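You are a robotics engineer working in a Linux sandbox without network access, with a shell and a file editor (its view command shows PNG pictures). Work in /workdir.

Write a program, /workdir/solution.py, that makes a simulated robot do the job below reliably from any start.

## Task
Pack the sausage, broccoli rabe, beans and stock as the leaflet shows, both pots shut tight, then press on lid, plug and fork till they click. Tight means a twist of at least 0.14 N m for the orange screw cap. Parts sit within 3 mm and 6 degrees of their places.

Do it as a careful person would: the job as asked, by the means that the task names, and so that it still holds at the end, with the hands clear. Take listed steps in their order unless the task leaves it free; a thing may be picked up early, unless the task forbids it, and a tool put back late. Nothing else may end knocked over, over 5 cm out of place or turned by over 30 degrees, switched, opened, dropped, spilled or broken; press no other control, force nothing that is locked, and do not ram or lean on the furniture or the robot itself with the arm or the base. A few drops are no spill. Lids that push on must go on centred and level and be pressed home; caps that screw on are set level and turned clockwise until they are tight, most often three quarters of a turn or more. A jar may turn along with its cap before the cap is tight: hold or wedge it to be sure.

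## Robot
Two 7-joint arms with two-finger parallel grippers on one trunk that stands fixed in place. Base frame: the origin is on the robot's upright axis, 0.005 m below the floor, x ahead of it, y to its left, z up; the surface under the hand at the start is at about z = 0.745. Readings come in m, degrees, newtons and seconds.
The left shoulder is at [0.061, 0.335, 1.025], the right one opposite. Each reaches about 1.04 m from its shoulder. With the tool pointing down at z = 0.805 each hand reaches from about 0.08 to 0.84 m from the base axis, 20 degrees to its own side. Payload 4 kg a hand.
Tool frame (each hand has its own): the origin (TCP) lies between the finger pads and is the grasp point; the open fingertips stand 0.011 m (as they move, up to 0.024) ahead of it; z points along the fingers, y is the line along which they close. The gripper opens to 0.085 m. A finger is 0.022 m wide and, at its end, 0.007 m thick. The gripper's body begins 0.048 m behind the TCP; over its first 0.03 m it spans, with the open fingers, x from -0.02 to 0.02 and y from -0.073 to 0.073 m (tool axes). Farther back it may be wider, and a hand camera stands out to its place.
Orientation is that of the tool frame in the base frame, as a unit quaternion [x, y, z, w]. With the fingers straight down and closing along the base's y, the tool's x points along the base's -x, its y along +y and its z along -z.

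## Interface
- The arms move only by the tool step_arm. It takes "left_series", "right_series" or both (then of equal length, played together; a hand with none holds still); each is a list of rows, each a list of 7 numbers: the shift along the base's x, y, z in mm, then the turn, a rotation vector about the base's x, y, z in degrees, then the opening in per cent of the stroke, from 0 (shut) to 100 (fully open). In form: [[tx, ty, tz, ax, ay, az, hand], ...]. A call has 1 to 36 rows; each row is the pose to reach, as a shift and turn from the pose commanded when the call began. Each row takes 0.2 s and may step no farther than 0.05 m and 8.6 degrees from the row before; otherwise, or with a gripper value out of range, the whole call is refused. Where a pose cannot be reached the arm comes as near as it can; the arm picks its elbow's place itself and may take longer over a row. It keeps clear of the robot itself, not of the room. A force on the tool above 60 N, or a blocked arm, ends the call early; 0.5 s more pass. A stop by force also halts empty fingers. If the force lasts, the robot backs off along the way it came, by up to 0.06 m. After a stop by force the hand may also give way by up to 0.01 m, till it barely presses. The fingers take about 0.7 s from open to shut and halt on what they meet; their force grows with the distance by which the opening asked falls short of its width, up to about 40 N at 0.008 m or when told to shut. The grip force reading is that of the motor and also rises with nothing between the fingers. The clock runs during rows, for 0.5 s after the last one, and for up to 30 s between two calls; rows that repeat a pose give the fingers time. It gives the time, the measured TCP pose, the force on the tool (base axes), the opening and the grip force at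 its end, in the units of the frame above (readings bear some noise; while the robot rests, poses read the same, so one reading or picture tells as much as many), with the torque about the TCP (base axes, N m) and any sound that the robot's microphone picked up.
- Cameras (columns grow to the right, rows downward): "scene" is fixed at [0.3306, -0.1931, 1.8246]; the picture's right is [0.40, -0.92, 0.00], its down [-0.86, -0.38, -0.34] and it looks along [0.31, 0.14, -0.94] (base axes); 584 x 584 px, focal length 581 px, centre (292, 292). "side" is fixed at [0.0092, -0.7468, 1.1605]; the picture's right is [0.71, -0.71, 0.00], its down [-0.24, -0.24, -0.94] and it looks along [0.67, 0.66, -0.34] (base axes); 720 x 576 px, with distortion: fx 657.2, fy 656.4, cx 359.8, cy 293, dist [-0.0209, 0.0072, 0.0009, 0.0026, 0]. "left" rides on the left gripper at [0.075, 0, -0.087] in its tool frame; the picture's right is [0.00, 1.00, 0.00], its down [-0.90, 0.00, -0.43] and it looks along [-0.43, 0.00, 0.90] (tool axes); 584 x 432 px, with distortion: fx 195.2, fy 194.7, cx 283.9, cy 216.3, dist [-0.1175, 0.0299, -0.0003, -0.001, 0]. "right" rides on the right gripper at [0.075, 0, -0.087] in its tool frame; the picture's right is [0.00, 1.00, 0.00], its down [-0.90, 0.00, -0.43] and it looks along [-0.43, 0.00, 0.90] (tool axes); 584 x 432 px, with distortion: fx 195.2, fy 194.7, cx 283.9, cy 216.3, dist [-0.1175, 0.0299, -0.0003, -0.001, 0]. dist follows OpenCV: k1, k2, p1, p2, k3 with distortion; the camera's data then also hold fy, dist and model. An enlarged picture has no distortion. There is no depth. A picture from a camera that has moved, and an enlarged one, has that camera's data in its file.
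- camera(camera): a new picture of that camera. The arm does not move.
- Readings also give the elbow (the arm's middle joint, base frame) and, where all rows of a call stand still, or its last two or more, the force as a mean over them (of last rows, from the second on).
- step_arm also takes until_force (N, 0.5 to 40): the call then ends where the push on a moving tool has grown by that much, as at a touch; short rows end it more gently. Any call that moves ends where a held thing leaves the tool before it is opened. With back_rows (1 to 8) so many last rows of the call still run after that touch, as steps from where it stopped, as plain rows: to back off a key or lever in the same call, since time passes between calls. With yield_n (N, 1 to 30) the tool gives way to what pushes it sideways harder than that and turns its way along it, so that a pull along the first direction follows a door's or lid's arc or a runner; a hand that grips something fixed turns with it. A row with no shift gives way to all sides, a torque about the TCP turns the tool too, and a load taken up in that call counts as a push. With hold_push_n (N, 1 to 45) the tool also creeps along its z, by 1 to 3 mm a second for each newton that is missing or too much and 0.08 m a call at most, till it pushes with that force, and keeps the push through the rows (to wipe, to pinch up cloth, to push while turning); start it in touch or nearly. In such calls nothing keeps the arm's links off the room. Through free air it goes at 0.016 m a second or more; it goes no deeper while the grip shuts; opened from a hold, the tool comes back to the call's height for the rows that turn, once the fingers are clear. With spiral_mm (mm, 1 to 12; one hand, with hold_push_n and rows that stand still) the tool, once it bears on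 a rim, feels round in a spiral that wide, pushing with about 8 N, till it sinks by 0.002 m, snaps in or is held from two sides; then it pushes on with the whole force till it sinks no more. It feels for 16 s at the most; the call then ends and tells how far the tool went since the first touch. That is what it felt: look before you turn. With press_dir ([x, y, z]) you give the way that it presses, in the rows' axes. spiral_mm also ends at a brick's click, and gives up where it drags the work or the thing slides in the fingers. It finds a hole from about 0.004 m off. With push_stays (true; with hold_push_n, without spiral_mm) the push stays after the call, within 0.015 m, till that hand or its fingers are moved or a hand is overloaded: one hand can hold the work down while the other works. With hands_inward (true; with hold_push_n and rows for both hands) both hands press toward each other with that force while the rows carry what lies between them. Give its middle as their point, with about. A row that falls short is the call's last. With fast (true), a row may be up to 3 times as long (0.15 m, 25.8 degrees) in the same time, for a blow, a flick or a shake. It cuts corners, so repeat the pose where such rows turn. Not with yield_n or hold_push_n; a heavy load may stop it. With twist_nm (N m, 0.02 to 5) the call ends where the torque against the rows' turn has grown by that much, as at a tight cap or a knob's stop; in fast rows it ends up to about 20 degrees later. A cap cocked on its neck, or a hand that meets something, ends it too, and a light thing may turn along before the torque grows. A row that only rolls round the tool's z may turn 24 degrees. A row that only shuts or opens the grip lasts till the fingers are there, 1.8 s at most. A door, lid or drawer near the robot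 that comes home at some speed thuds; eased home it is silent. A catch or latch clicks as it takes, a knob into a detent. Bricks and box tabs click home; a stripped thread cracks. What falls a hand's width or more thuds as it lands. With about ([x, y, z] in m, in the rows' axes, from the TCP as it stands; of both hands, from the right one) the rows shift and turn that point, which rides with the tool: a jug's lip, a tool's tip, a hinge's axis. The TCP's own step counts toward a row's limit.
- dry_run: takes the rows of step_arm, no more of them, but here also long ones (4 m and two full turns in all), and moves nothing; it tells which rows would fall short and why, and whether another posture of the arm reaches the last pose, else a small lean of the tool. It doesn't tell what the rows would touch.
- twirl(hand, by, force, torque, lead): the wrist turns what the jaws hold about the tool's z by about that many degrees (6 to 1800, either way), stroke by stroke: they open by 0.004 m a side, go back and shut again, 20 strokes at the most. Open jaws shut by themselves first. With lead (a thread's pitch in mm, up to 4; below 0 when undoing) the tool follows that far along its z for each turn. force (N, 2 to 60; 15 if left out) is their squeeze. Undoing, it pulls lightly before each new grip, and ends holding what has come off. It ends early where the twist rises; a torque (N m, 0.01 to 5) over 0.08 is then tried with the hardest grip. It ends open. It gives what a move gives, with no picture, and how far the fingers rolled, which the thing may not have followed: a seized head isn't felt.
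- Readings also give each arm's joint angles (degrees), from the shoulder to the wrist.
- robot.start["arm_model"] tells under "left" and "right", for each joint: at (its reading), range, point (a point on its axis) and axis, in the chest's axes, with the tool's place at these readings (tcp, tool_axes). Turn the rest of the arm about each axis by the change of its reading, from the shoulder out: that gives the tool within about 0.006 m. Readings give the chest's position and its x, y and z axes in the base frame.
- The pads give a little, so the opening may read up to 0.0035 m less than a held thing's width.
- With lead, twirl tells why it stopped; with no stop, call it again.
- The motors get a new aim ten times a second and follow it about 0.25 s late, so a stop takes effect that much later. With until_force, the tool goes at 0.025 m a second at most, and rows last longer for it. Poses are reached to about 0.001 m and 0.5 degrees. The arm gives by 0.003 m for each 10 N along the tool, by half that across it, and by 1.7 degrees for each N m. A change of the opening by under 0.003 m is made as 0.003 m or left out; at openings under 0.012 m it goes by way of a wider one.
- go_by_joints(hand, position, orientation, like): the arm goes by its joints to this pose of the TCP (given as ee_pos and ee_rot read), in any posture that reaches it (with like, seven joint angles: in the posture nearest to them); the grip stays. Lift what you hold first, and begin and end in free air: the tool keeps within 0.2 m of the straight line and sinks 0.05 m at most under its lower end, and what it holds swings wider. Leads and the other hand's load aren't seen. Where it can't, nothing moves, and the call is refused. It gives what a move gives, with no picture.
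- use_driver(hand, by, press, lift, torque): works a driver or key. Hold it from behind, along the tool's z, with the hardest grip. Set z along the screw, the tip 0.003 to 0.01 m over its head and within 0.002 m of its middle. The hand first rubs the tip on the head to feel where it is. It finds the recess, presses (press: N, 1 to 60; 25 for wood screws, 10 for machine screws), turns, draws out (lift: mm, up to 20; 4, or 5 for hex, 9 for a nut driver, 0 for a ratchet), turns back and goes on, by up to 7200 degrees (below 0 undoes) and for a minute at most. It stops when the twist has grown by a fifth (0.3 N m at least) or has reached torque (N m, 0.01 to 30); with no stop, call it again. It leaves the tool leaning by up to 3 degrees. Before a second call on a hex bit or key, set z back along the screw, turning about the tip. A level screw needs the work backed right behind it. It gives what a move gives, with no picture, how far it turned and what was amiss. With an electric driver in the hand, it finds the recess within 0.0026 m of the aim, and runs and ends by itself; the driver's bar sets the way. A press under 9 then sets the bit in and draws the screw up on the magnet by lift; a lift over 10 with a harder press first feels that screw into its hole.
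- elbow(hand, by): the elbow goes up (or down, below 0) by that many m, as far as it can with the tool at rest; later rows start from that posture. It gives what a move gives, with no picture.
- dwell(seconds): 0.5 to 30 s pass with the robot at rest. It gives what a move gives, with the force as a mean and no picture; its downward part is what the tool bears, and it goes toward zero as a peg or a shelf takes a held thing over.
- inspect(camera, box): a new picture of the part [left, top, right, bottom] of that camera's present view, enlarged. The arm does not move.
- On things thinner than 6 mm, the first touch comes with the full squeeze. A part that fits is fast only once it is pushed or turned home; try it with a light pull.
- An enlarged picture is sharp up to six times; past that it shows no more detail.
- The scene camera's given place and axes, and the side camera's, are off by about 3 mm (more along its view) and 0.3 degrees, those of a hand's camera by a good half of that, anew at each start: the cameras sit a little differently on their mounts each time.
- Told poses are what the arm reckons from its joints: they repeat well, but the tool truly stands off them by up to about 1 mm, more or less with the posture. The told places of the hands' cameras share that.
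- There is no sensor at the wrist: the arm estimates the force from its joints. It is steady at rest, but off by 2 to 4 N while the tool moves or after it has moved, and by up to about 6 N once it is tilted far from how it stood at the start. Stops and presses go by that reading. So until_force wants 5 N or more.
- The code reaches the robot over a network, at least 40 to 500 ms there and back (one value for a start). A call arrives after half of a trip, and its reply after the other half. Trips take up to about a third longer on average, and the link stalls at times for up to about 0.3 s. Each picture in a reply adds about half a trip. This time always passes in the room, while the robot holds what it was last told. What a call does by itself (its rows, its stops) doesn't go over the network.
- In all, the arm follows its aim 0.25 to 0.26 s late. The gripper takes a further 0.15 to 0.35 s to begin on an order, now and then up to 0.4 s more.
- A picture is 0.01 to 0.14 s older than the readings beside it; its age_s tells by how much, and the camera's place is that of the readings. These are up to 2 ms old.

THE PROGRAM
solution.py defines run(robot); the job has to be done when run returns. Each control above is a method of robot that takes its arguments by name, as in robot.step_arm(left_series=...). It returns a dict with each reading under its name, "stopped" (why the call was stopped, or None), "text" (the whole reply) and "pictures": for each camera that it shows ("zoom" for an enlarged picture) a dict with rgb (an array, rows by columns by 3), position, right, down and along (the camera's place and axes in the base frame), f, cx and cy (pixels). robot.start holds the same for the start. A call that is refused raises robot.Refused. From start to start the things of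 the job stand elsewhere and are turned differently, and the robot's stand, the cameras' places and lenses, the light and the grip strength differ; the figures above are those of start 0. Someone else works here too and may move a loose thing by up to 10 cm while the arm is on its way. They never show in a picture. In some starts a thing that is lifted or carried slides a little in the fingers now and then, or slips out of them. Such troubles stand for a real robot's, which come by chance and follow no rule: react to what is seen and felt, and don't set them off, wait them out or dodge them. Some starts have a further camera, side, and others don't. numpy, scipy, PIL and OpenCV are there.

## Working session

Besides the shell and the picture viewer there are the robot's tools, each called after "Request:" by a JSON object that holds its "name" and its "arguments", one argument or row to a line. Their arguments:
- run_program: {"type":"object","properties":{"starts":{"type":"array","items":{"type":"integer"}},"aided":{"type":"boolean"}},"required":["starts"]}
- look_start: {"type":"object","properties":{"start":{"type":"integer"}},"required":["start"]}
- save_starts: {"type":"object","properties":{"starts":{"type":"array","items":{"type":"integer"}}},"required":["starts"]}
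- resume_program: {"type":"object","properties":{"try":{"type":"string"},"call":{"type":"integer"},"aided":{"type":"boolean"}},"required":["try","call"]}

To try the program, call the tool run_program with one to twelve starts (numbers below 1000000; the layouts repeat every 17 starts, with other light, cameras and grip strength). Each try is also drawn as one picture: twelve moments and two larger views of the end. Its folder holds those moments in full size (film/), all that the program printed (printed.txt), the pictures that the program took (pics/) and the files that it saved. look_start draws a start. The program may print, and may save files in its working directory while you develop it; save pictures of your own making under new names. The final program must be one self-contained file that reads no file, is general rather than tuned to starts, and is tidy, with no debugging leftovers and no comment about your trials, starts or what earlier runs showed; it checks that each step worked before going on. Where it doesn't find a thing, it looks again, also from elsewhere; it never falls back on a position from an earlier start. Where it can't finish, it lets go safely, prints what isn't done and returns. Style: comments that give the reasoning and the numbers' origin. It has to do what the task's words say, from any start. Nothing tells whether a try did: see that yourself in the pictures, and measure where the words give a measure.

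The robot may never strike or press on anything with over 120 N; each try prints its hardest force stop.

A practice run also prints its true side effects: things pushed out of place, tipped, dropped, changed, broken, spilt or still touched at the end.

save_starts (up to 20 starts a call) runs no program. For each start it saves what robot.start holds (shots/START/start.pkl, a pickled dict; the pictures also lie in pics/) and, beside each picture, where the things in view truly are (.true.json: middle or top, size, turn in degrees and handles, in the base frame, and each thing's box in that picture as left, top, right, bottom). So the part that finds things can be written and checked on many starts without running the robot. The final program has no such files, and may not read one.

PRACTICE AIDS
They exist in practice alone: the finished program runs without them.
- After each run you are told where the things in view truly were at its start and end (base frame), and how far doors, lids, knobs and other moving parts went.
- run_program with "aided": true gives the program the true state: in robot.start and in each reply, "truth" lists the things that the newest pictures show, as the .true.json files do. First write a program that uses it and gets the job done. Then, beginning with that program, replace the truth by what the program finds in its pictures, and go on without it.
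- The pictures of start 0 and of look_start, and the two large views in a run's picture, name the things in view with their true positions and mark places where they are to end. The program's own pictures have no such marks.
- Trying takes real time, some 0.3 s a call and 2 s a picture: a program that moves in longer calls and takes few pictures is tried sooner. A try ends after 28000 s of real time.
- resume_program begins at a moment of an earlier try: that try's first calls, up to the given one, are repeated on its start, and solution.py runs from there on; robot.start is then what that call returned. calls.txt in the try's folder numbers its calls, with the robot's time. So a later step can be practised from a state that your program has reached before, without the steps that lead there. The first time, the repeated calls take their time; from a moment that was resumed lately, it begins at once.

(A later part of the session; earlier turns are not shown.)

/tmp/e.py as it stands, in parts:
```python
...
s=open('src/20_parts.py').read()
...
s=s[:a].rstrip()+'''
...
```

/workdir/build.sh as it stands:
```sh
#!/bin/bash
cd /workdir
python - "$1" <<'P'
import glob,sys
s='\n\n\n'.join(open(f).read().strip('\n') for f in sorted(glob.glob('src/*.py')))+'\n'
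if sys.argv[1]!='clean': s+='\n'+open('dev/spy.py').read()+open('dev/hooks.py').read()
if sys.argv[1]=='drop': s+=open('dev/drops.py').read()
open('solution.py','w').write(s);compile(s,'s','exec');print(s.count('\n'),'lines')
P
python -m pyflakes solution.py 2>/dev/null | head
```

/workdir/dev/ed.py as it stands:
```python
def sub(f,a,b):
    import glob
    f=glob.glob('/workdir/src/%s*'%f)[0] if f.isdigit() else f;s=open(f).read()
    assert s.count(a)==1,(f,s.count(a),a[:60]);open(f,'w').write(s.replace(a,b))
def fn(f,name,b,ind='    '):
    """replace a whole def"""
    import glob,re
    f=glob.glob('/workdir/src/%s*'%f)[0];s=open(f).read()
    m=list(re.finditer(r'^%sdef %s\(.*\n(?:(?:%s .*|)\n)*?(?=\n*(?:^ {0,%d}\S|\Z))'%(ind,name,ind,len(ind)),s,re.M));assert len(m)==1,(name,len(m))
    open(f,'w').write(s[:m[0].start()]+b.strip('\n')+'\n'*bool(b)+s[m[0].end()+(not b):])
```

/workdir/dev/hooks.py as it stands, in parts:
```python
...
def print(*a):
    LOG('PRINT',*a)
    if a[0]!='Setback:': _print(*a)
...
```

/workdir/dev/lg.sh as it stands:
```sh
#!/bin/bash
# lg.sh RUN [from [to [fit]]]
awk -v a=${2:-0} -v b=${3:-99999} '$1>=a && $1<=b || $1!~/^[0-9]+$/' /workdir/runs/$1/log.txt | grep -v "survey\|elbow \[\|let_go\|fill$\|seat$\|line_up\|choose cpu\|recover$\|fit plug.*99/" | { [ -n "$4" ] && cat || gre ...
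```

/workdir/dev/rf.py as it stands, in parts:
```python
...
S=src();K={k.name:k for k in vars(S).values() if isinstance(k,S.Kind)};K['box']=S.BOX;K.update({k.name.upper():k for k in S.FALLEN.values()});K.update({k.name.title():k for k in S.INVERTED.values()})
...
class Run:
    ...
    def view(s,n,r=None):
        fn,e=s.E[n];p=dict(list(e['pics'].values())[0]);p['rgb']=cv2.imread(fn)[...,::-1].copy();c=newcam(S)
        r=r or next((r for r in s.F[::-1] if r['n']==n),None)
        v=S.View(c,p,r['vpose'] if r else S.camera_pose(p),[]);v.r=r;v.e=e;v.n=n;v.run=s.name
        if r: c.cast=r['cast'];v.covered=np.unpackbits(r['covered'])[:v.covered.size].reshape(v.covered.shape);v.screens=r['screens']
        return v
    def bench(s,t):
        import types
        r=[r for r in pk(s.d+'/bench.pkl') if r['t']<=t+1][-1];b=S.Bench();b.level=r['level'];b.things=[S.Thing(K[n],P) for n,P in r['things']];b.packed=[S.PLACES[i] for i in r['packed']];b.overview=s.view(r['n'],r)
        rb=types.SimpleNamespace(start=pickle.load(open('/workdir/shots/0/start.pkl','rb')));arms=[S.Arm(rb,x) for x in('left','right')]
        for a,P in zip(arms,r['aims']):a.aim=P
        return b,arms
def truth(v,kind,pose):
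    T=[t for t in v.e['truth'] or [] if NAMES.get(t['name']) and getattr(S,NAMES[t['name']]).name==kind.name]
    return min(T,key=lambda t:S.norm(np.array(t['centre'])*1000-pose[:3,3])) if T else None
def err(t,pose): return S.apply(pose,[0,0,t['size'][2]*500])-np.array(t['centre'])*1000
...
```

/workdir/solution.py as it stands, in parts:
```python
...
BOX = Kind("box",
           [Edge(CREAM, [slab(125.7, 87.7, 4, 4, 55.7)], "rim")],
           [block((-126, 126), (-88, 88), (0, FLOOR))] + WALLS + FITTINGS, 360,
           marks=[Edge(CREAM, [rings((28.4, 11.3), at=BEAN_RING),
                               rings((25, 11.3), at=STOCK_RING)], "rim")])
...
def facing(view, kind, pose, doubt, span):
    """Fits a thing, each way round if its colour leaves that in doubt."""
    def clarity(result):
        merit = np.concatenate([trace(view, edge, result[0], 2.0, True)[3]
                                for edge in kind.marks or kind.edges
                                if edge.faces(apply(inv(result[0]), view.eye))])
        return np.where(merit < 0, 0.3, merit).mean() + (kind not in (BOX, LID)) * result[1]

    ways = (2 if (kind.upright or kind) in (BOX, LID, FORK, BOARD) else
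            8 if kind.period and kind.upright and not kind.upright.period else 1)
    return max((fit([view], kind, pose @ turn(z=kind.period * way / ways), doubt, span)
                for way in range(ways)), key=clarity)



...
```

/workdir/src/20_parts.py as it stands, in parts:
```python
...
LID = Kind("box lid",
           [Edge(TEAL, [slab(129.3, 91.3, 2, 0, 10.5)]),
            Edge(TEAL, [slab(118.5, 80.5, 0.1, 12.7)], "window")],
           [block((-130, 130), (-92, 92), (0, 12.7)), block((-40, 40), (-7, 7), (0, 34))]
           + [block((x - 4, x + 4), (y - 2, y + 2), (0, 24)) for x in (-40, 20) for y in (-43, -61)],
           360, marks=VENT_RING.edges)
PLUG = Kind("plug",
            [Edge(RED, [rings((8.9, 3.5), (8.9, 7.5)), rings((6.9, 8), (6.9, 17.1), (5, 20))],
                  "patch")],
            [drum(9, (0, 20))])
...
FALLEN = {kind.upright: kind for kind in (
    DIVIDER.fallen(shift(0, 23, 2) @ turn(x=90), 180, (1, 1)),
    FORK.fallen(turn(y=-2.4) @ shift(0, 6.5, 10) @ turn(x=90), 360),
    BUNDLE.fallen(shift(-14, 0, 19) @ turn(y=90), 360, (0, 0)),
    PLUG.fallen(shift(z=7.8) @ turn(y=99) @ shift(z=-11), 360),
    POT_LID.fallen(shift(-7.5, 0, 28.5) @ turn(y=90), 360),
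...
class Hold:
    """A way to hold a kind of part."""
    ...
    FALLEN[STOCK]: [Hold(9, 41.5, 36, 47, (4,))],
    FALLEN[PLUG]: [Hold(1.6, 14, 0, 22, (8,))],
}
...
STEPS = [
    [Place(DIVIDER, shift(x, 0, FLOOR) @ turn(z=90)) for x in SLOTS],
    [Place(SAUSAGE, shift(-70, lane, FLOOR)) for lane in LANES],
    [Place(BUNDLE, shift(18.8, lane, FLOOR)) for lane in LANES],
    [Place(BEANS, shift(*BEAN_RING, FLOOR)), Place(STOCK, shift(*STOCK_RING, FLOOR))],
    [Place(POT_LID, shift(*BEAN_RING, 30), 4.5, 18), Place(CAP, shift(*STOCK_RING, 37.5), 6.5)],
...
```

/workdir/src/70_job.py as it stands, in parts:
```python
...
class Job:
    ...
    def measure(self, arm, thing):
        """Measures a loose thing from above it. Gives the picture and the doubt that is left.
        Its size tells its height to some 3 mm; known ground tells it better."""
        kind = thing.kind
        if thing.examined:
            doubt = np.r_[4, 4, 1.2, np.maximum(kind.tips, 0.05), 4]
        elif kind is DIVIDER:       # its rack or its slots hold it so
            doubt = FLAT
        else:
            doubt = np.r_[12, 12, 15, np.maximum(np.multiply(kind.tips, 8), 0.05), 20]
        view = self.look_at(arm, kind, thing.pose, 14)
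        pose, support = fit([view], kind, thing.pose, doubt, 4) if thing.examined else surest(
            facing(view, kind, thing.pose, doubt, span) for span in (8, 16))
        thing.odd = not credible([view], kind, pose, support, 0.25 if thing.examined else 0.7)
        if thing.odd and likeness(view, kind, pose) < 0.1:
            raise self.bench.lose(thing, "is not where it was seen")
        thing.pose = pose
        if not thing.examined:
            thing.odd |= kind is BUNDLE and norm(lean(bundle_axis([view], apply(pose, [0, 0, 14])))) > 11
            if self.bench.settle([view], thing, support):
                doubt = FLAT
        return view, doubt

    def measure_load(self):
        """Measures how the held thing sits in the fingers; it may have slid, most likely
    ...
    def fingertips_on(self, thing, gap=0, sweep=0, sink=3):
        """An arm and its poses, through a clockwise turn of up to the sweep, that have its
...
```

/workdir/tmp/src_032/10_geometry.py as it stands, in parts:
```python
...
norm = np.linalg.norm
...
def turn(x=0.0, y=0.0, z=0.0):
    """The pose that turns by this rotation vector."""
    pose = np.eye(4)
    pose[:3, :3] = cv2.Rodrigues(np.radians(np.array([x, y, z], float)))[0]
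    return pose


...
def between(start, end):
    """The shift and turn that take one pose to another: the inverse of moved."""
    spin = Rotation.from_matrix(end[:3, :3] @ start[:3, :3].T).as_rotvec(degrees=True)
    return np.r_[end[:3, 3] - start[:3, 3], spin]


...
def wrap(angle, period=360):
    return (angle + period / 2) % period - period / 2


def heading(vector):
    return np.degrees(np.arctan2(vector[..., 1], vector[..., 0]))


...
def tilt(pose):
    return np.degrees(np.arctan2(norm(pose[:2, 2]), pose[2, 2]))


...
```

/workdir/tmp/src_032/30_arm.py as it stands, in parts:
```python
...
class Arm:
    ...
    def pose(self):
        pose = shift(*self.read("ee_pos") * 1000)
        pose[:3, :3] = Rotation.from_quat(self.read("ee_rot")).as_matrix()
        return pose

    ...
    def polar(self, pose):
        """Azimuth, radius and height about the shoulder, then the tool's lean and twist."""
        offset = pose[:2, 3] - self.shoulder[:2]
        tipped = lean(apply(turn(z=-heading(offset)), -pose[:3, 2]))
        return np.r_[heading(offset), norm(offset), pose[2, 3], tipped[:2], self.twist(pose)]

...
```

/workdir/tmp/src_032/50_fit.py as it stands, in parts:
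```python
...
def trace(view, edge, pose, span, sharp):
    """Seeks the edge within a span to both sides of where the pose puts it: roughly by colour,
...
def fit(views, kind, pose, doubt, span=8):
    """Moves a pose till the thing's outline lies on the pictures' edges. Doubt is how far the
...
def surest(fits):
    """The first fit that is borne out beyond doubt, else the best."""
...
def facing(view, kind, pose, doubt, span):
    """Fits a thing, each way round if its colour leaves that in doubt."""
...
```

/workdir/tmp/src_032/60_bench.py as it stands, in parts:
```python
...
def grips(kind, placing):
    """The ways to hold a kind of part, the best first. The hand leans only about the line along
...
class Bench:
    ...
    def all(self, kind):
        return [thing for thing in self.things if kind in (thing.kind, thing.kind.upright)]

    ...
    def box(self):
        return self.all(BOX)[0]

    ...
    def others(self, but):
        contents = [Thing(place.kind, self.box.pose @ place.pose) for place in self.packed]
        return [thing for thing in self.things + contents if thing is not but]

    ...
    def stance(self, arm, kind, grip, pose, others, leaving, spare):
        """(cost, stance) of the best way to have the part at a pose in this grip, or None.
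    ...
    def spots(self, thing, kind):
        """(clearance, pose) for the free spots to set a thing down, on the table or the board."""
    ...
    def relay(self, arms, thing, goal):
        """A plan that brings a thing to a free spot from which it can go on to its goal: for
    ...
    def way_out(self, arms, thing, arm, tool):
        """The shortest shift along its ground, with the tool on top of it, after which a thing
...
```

```bash
cd /workdir/dev; ./lg.sh 033_start6 420 560 | head -50; cat rf.py
```

```text
 421 pick -> gap 13.6 F 36.6 cost 2.65 [-21.0 245.7 778.3 -1.4 9.9 8.1] drop 0
 423 #238 step_arm ['heard: thud']
 425 PRINT Setback: the left arm was stopped: DROP 7
 428 peek
 440 examine plug [297.4 297.1 742.6]
 449 examine -> PLUG z -0.69 err [0.5 0.5 -0.1] tilt 99/99
 449 drag
 484 lower -> False [-0.5 0.7 8.6 -0.1 -0.2 -0.4] F [0.8 -0.6 3.0] gap 0
 488 examine PLUG [304.9 283.0 742.0]
 507 examine -> PLUG z -0.64 err [0.1 0.6 0] tilt 99/98
 507 drag
 538 lower -> False [-0.1 0.7 8.4 0.3 0 0] F [1.3 0.6 2.3] gap 0
 542 examine PLUG [305.3 282.3 742.0]
"""recorded views of the runs"""
import sys;sys.path.insert(0,'/workdir/dev')
from data import *
S=src();K={k.name:k for k in vars(S).values() if isinstance(k,S.Kind)};K['box']=S.BOX;K.update({k.name.upper():k for k in S.FALLEN.values()});K.update({k.name.title():k for k in S.INVERTED.values()})
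np.set_printoptions(precision=1,suppress=True,linewidth=170)
def pk(fn):
    f=open(fn,'rb');F=[]
    try:
        while True:F.append(pickle.load(f))
    except EOFError:return F
class Run:
    def __init__(s,d):
        s.d=d=d if '/' in d else '/workdir/runs/'+d;s.name=os.path.basename(d)
        files=sorted((f for f in glob.glob(d+'/pics/*.png') if not os.path.basename(f).startswith('000_')),key=lambda f:int(os.path.basename(f).split('_')[0]))
        s.L=load(d);s.E=dict((e['n'],(fn,e)) for fn,e in zip(files,[e for e in s.L if e['pics']]));s.F=pk(d+'/fits.pkl')
    def view(s,n,r=None):
        fn,e=s.E[n];p=dict(list(e['pics'].values())[0]);p['rgb']=cv2.imread(fn)[...,::-1].copy();c=newcam(S)
        r=r or next((r for r in s.F[::-1] if r['n']==n),None)
        v=S.View(c,p,r['vpose'] if r else S.camera_pose(p),[]);v.r=r;v.e=e;v.n=n;v.run=s.name
        if r: c.cast=r['cast'];v.covered=np.unpackbits(r['covered'])[:v.covered.size].reshape(v.covered.shape);v.screens=r['screens']
        return v
    def bench(s,t):
        import types
        r=[r for r in pk(s.d+'/bench.pkl') if r['t']<=t+1][-1];b=S.Bench();b.level=r['level'];b.things=[S.Thing(K[n],P) for n,P in r['things']];b.packed=[S.PLACES[i] for i in r['packed']];b.overview=s.view(r['n'],r)
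        rb=types.SimpleNamespace(start=pickle.load(open('/workdir/shots/0/start.pkl','rb')));arms=[S.Arm(rb,x) for x in('left','right')]
        for a,P in zip(arms,r['aims']):a.aim=P
        return b,arms
def truth(v,kind,pose):
    T=[t for t in v.e['truth'] or [] if NAMES.get(t['name']) and getattr(S,NAMES[t['name']]).name==kind.name]
    return min(T,key=lambda t:S.norm(np.array(t['centre'])*1000-pose[:3,3])) if T else None
def err(t,pose): return S.apply(pose,[0,0,t['size'][2]*500])-np.array(t['centre'])*1000
def views(name,tags,pat='0[12]*'):
    for d in sorted(glob.glob('/workdir/runs/'+pat)):
        if not os.path.exists(d+'/fits.pkl'): continue
        R=Run(d)
        for n in sorted({r['n'] for r in R.F if r['kind']==name and r['tag'] in tags}):
            if n in R.E:
                v=R.view(n,[r for r in R.F if r['n']==n and r['kind']==name][-1]);v.t=truth(v,K[name],v.r['pose'])
                if v.t and S.norm(err(v.t,v.r['pose']))<25: yield v
def mont(ims,w=3,h=300,fn='/tmp/s.png'):
    ims=[cv2.resize(np.uint8(i),(h*i.shape[1]//i.shape[0],h),interpolation=cv2.INTER_AREA) for i in ims];W=max(i.shape[1] for i in ims);ims=[np.pad(i,((0,0),(0,W-i.shape[1]),(0,0))) for i in ims]
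    while len(ims)%w: ims.append(ims[0]*0)
    cv2.imwrite(fn,np.vstack([np.hstack(ims[i:i+w]) for i in range(0,len(ims),w)])[...,::-1])
```

```bash
cd /workdir/dev; cat > _t.py <<'E'
from rf import *
R=Run('033_start6');b,arms=R.bench(449)
for t in b.things: print(t.kind.name,bool(t.kind.upright),t.pose[:3,3],S.heading(t.pose[:3,0]))
th=b.all(S.PLUG)[0]
for arm in arms:
  print(arm.side,arm.polar(th.pose))
  for g in S.grips(th.kind,False):
    w=b.stance(arm,th.kind,g,th.pose,b.others(th),False,6)
    if w: print(' ',g.cost,arm.polar(w[1]@g.pose),w[0])
print(b.relay(arms,th,b.box.pose@S.STEPS[6][0].pose))
cv2.imwrite('/tmp/s.png',b.overview.picture['rgb'][...,::-1])
E
OMP_NUM_THREADS=1 python _t.py
```

```text
box False [584.8 241.  742.3] -70.39426707866282
leaflet False [743.7 232.5 742.9] 7.025141336802103
rack False [388.8 201.5 742.3] 105.3598974843227
board False [625.6 -94.9 742.6] 101.83918349750813
green lid False [ 376.  -159.8  742.6] -0.6900816049177637
orange cap False [ 476.7 -218.1  742.6] -0.697480769200524
broccoli rabe False [388.9 -77.5 742.7] 0.817188859554013
broccoli rabe False [ 487.9 -119.9  742.6] -0.42515584605573303
broccoli rabe False [ 616.  -193.2  754.6] 0.35193743171376723
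sausage False [766.1 -64.5 742.7] 77.19922920563346
sausage False [ 518.1 -195.1  742.7] 124.83765507242376
sausage False [ 580.6 -106.5  754.6] 61.625623706405946
stock pot False [386.6   4.2 742.7] 2.628983330643214
bean pot False [448.7  77.4 742.7] -0.4637069485427915
fork False [272.9 409.4 742.6] 104.70694807572185
wooden ring False [330.5 312.1 742.6] 2.1811904451505857
plug True [297.  296.7 742. ] -58.831762989343325
left [  -8.   239.3  742.  -136.3 -117.6  132.4]
right [  69.3  670.   742.  -144.7  107.1   55.1]
None
```

View /tmp/s.png

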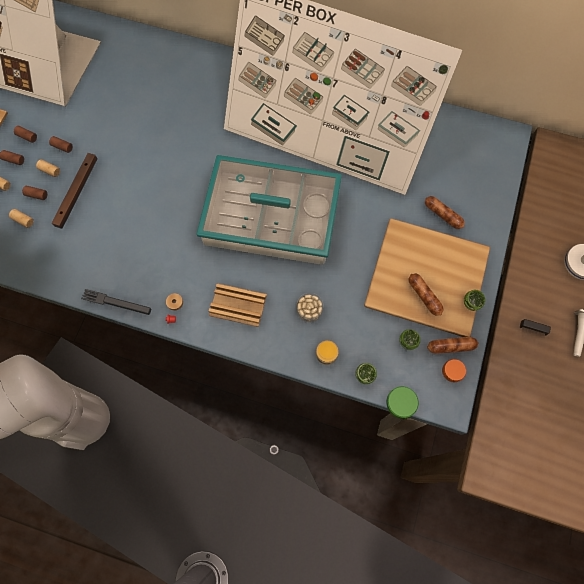

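```bash
cd /workdir/dev; cat > _t.py <<'E'
from rf import *
import time
R=Run('033_start6');b,arms=R.bench(507)
th=b.all(S.PLUG)[0]
print(th.pose[:3,3],S.heading(th.pose[:3,0]))
for arm in arms:
  print(arm.side,arm.polar(th.pose))
  for g in S.grips(th.kind,False):
    w=b.stance(arm,th.kind,g,th.pose,b.others(th),False,6)
    if w: print(' ',g.cost,arm.polar(w[1]@g.pose),w[0])
t=time.time()
print(b.relay(arms,th,b.box.pose@S.STEPS[6][0].pose),time.time()-t)
J=S.Job.__new__(S.Job);J.arms=arms;J.bench=b
arm,(tool,)=J.fingertips_on(th,sink=-2)
print(b.way_out(arms,th,arm,tool))
print(len(b.spots(th,th.kind)),len(b.spots(th,S.PLUG)))
E
OMP_NUM_THREADS=1 python _t.py; grep -n "" /workdir/runs/033_start6/calls.txt | sed -n '285,300p' | cut -c1-200;  ./lg.sh 033_start6 540 790 | grep "examine P"
```

```text
[297.6 295.8 742. ] -58.51067012889142
left [  -8.2  240.1  742.  -139.9 -113.3  128.3]
right [  69.2  669.4  742.  -141.1  111.8   50.9]
None 4.3766279220581055
[  7.8 -12.8   0. ]
1958 283
285:285 558.2 s step_arm
286:286 559.8 s elbow
287:287 559.9 s inspect
288:288 562.3 s step_arm
289:289 562.3 s inspect
290:290 562.4 s inspect
291:291 576.5 s step_arm
292:292 578.5 s go_by_joints
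293:293 583.9 s step_arm
294:294 588.8 s step_arm
295:295 593.5 s step_arm
296:296 594.5 s step_arm
297:297 596.0 s step_arm
298:298 597.8 s step_arm
299:299 603.2 s step_arm
300:300 608.0 s step_arm
 542 examine PLUG [305.3 282.3 742.0]
 598 examine PLUG [305.5 281.8 742.2]
 653 examine PLUG [305.7 282.3 742.3]
 711 examine PLUG [305.0 281.6 742.2]
 766 examine PLUG [306.1 281.0 742.1]
```

```bash
cd /workdir/dev; cat tr.py; cat > _t.py <<'E'
from rf import *
R=Run('033_start6')
for e in R.L:
    if 470<e['t']<492 : print(e['n'],round(e['t'],1),e['name'] if 'name' in e else list(e.keys()))
e=[e for e in R.L if 470<e['t']<492][0];print(e.keys())
E
OMP_NUM_THREADS=1 python _t.py
```

```text
"""tr.py RUN t0 t1 names: true poses whenever they change, and the hand in drags"""
from rf import *
R=Run(sys.argv[1]);t0,t1=map(float,sys.argv[2:4]);last={}
for e in R.L:
    t=e['reading']['time_s']
    if not t0<=t<=t1: continue
    if e['tag'] in sys.argv[4:] and e['name']=='step_arm':
        s='left' if 'left_series' in e['args'] else 'right';r=e['reading'];print('%4.0f   hand'%t,np.array(r[s+'_ee_pos'])*1000,np.array(r[s+'_wrist_force']),'gap %.1f'%(r[s+'_finger_gap']*1000),'F',r[s+'_gripper_force'],'stop' if 'stopped' in e['text'] else '')
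    for x in e['truth'] or []:
        if any(a in x['name'] for a in sys.argv[4:]):
            c=np.r_[np.array(x['centre'])*1000,x['tilt']];L=last.setdefault(x['name'],[])
            if all(S.norm(c-o)>1.6 for o in L[-3:]): L.append(c);print('%4.0f #%d'%(t,e['n']),x['name'],c,x['yaw'])Traceback (most recent call last):
  File "/workdir/dev/_t.py", line 4, in <module>
    if 470<e['t']<492 : print(e['n'],round(e['t'],1),e['name'] if 'name' in e else list(e.keys()))
           ~^^^^^
KeyError: 't'
```

```bash
cd /workdir/dev; OMP_NUM_THREADS=1 python tr.py 033_start6 470 545 plug drag;  OMP_NUM_THREADS=1 python tr.py 033_start14 330 480 plug drag | tail -40
```

```text
 471   hand [ 585.3 -173.8  915.3] [-0.7 -0.3  1.1] gap 54.4 F 0.0 
 471 #257 vent plug [296. 297. 750.  99.] -139.0
 476   hand [297.3 296.5 844.4] [0.4 1.1 2. ] gap 54.4 F 0.0 
 478   hand [297.3 296.5 844.6] [0.5 1.1 1.8] gap 0.0 F 28.7 
 479   hand [297.4 296.5 844.6] [0.4 1.1 2. ] gap 0.0 F 28.2 
 484   hand [296.5 297.4 783.2] [ 0.8 -0.6  3. ] gap 0.0 F 28.4 stop
 484 #261 vent plug [296. 297. 750.  96.] -142.0
 484   hand [296.9 297.  782.9] [ 1.  -0.2  4.3] gap 0.0 F 29.2 
 486   hand [304.8 283.3 780.4] [-0.8  0.9  0.7] gap 0.0 F 28.8 
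 486 #263 vent plug [297. 296. 750.  98.] -140.0
 488   hand [305.3 283.4 840.6] [ 0.2 -0.1  2.7] gap 0.0 F 28.4 
 521   hand [249.7 649.7 999.9] [-2.2 -1.9  1. ] gap 84.8 F 0.0 
 529   hand [ 585.1 -174.1  918. ] [ 0.4 -1.  -0.1] gap 0.0 F 29.1 
 534   hand [297.3 296.  845.1] [-1.2  1.3  1.3] gap 0.0 F 28.5 
 538   hand [297.5 296.5 783.1] [1.3 0.6 2.3] gap 0.0 F 28.9 stop
 538 #278 vent plug [297. 297. 750.  94.] -144.0
 539   hand [297.6 295.3 782.8] [0.6 0.6 4.1] gap 0.0 F 28.6 
 541   hand [305.3 281.8 780.9] [-1.8 -0.2  0.8] gap 0.0 F 28.6 
 542   hand [305.4 282.  840.8] [0.1 0.3 0.8] gap 0.0 F 28.5 
 332 #172 vent plug [ 797. -105.  808.   99.] 5.0
 371   hand [ 799.6 -104.8  904.6] [ 1.1  0.4 -2.9] gap 85.3 F 0.1 
 373   hand [ 799.5 -104.8  905. ] [ 1.1  0.4 -3. ] gap 0.0 F 25.3 
 374   hand [ 799.5 -104.8  904.9] [ 1.1  0.4 -3. ] gap 0.0 F 25.6 
 379   hand [ 799.7 -104.8  842.5] [-0.1  1.2  0.6] gap 0.0 F 25.2 stop
 380   hand [ 799.2 -104.8  842.1] [0.1 1.5 2.8] gap 0.0 F 25.4 
 382   hand [ 799.8 -119.6  839.7] [ 0.2  1.4 -0.1] gap 0.0 F 25.7 
 384   hand [ 799.8 -120.   899.6] [ 0.1  0.  -2. ] gap 0.0 F 25.2 
 403   hand [ 799.4 -104.8  904.6] [-0.4  1.7  0. ] gap 85.3 F 0.0 
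 406   hand [ 799.3 -104.7  904.8] [-0.5  1.7  0. ] gap 0.0 F 24.9 
 406   hand [ 799.3 -104.7  904.8] [-0.5  1.7  0. ] gap 0.0 F 24.4 
 412   hand [ 799.8 -104.9  842.6] [-0.3  0.5  0.2] gap 0.0 F 24.9 stop
 413   hand [ 799.7 -104.9  842.3] [0.6 0.9 2.1] gap 0.0 F 24.6 
 414   hand [ 799.6 -119.6  839.1] [ 0.2  0.5 -0.5] gap 0.0 F 24.9 
 414 #205 vent plug [ 793. -107.  808.   98.] 4.0
 416   hand [ 799.3 -120.4  900.1] [ 0.9 -1.1 -1.7] gap 0.0 F 25.1 
```

```bash
cd /workdir/dev; cat > _e.py <<'E'
from ed import *
sub('20','''    FALLEN[PLUG]: [Hold(1.6, 14, 0, 22, (8,))],''','''    FALLEN[PLUG]: [Hold(1.6, 14, 0, 22, (8,)), Hold(2.5, 20, 0, 28, angle=90, cost=15)],''')
sub('70','''        pose, support = fit([view], kind, thing.pose, doubt, 4) if thing.examined else surest(
            facing(view, kind, thing.pose, doubt, span) for span in (8, 16))
''','''        if not thing.examined:
            pose, support = surest(facing(view, kind, thing.pose, doubt, span) for span in (8, 16))
        elif kind.marks:            # its outline alone leaves open which way round it is
            pose, support = facing(view, kind, thing.pose, doubt, 4)
        else:
            pose, support = fit([view], kind, thing.pose, doubt, 4)
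''')
E
python _e.py; cat > _t.py <<'E'
from rf import *
import time
R=Run('033_start6');b,arms=R.bench(507)
th=b.all(S.PLUG)[0]
t=time.time()
p=b.relay(arms,th,b.box.pose@S.STEPS[6][0].pose);print(p and (p.arm.side,p.cost,p.goal[:3,3],S.tilt(p.goal)),time.time()-t)
for run,ns in (('033_start5',[175]),):
  R=Run(run)
  for n in ns:
    v=R.view(n);P=v.r['pose']
    Q,s=S.facing(v,S.LID,P,np.r_[4,4,1.2,1,1,4],4);print(S.between(P,Q),s)
for run in glob.glob('/workdir/runs/033*'):
  R=Run(run)
  for n in sorted({r['n'] for r in R.F if r['kind']=='box lid' and r['tag']=='pick'}):
    v=R.view(n);P=v.r['pose']
    def cl(P):
        m=np.concatenate([S.trace(v,e,P,2.0,True)[3] for e in S.LID.marks]);return round(float(np.where(m<0,.3,m).mean()),2)
    print(R.name,n,cl(P),cl(P@S.turn(z=180)),end=' | ')
E
OMP_NUM_THREADS=1 python _t.py
```

```text
('left', np.float64(36.3792835934102), array([550. , 425. , 742.7]), np.float64(0.0)) 4.374045372009277
[ -0.3   0.5   0.7  -7.8  50.3 172.5] 0.6430446194225722
033_start1 105 0.3 0.02 | 033_start1 129 0.3 0.03 | 033_start1 153 0.3 0.06 | 033_start9 204 0.3 0.28 | 033_start9 229 0.3 0.35 | 033_start5 152 0.89 0.3 | 033_start5 179 0.3 1.0 | 033_start14 110 0.3 0.02 | 033_start14 129 1.0 0.3 | 033_start8 108 0.3 0.06 | 033_start12 108 0.3 0.29 | 033_start12 137 0.3 0.1 | 033_start2 151 0.3 0.04 | 033_start2 169 0.3 0.05 | 033_start2 199 0.33 0.06 | 033_start6 174 0.3 0.04 | 033_start6 200 0.3 0.09 | 033_start15 154 0.99 0.3 | 033_start15 182 0.88 0.3 | 033_start0 110 0.3 0.02 | 
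```

```bash
cd /workdir/dev; cat > _t.py <<'E'
from rf import *
out={}
for run in sorted(glob.glob('/workdir/runs/03[23]*')+glob.glob('/workdir/runs/027*')):
  R=Run(run)
  for kn,kind in (('box lid',S.LID),('box',S.BOX)):
   for tag in ('measure','calibrate','spot','peek'):
    for n in sorted({r['n'] for r in R.F if r['kind']==kn and r['tag']==tag}):
      if n not in R.E: continue
      v=R.view(n,[r for r in R.F if r['n']==n and r['kind']==kn][-1]);P=v.r['pose'];t=truth(v,kind,P)
      if not t or S.norm(err(t,P))>12: continue
      if abs(S.wrap(S.heading(P[:3,0])-t['yaw']))>90: P=P@S.turn(z=180)
      def cl(P):
        m=np.concatenate([S.trace(v,e,P,2.0,True)[3] for e in kind.marks]);return '%.1f'%m[m>=0].mean() if (m>=0).mean()>.5 else '-'
      out.setdefault((kn,tag),[]).append(cl(P)+'/'+cl(P@S.turn(z=180)))
import collections
for k,v in out.items(): print(k,dict(collections.Counter(v)))
E
OMP_NUM_THREADS=1 python _t.py
```

```text
('box lid', 'measure') {'-/0.0': 32, '0.9/-': 3, '1.0/-': 7, '-/0.1': 4, '0.8/-': 1}
('box', 'calibrate') {'0.8/0.1': 7, '0.9/0.2': 14, '0.9/0.1': 6, '0.8/0.2': 8, '0.8/-': 9, '0.7/-': 3, '0.8/0.3': 3, '-/0.2': 10, '0.9/-': 7, '0.9/0.3': 1}
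```

```bash
cd /workdir/dev; cat > _e.py <<'E'
from ed import *
sub('50','''        return np.where(merit < 0, 0.3, merit).mean() + (kind not in (BOX, LID)) * result[1]''','''        return np.where(merit < 0, 0.5, merit).mean() + (not kind.marks) * result[1]''')
sub('50','''    """Fits a thing, each way round if its colour leaves that in doubt."""''','''    """Fits a thing, each way round if its colour leaves that in doubt. A mark that would be
    hidden counts half."""''')
E
python _e.py; cd ..; ./build.sh dev; wc -l solution.py
```

```text
2502 lines
2502 solution.py
```

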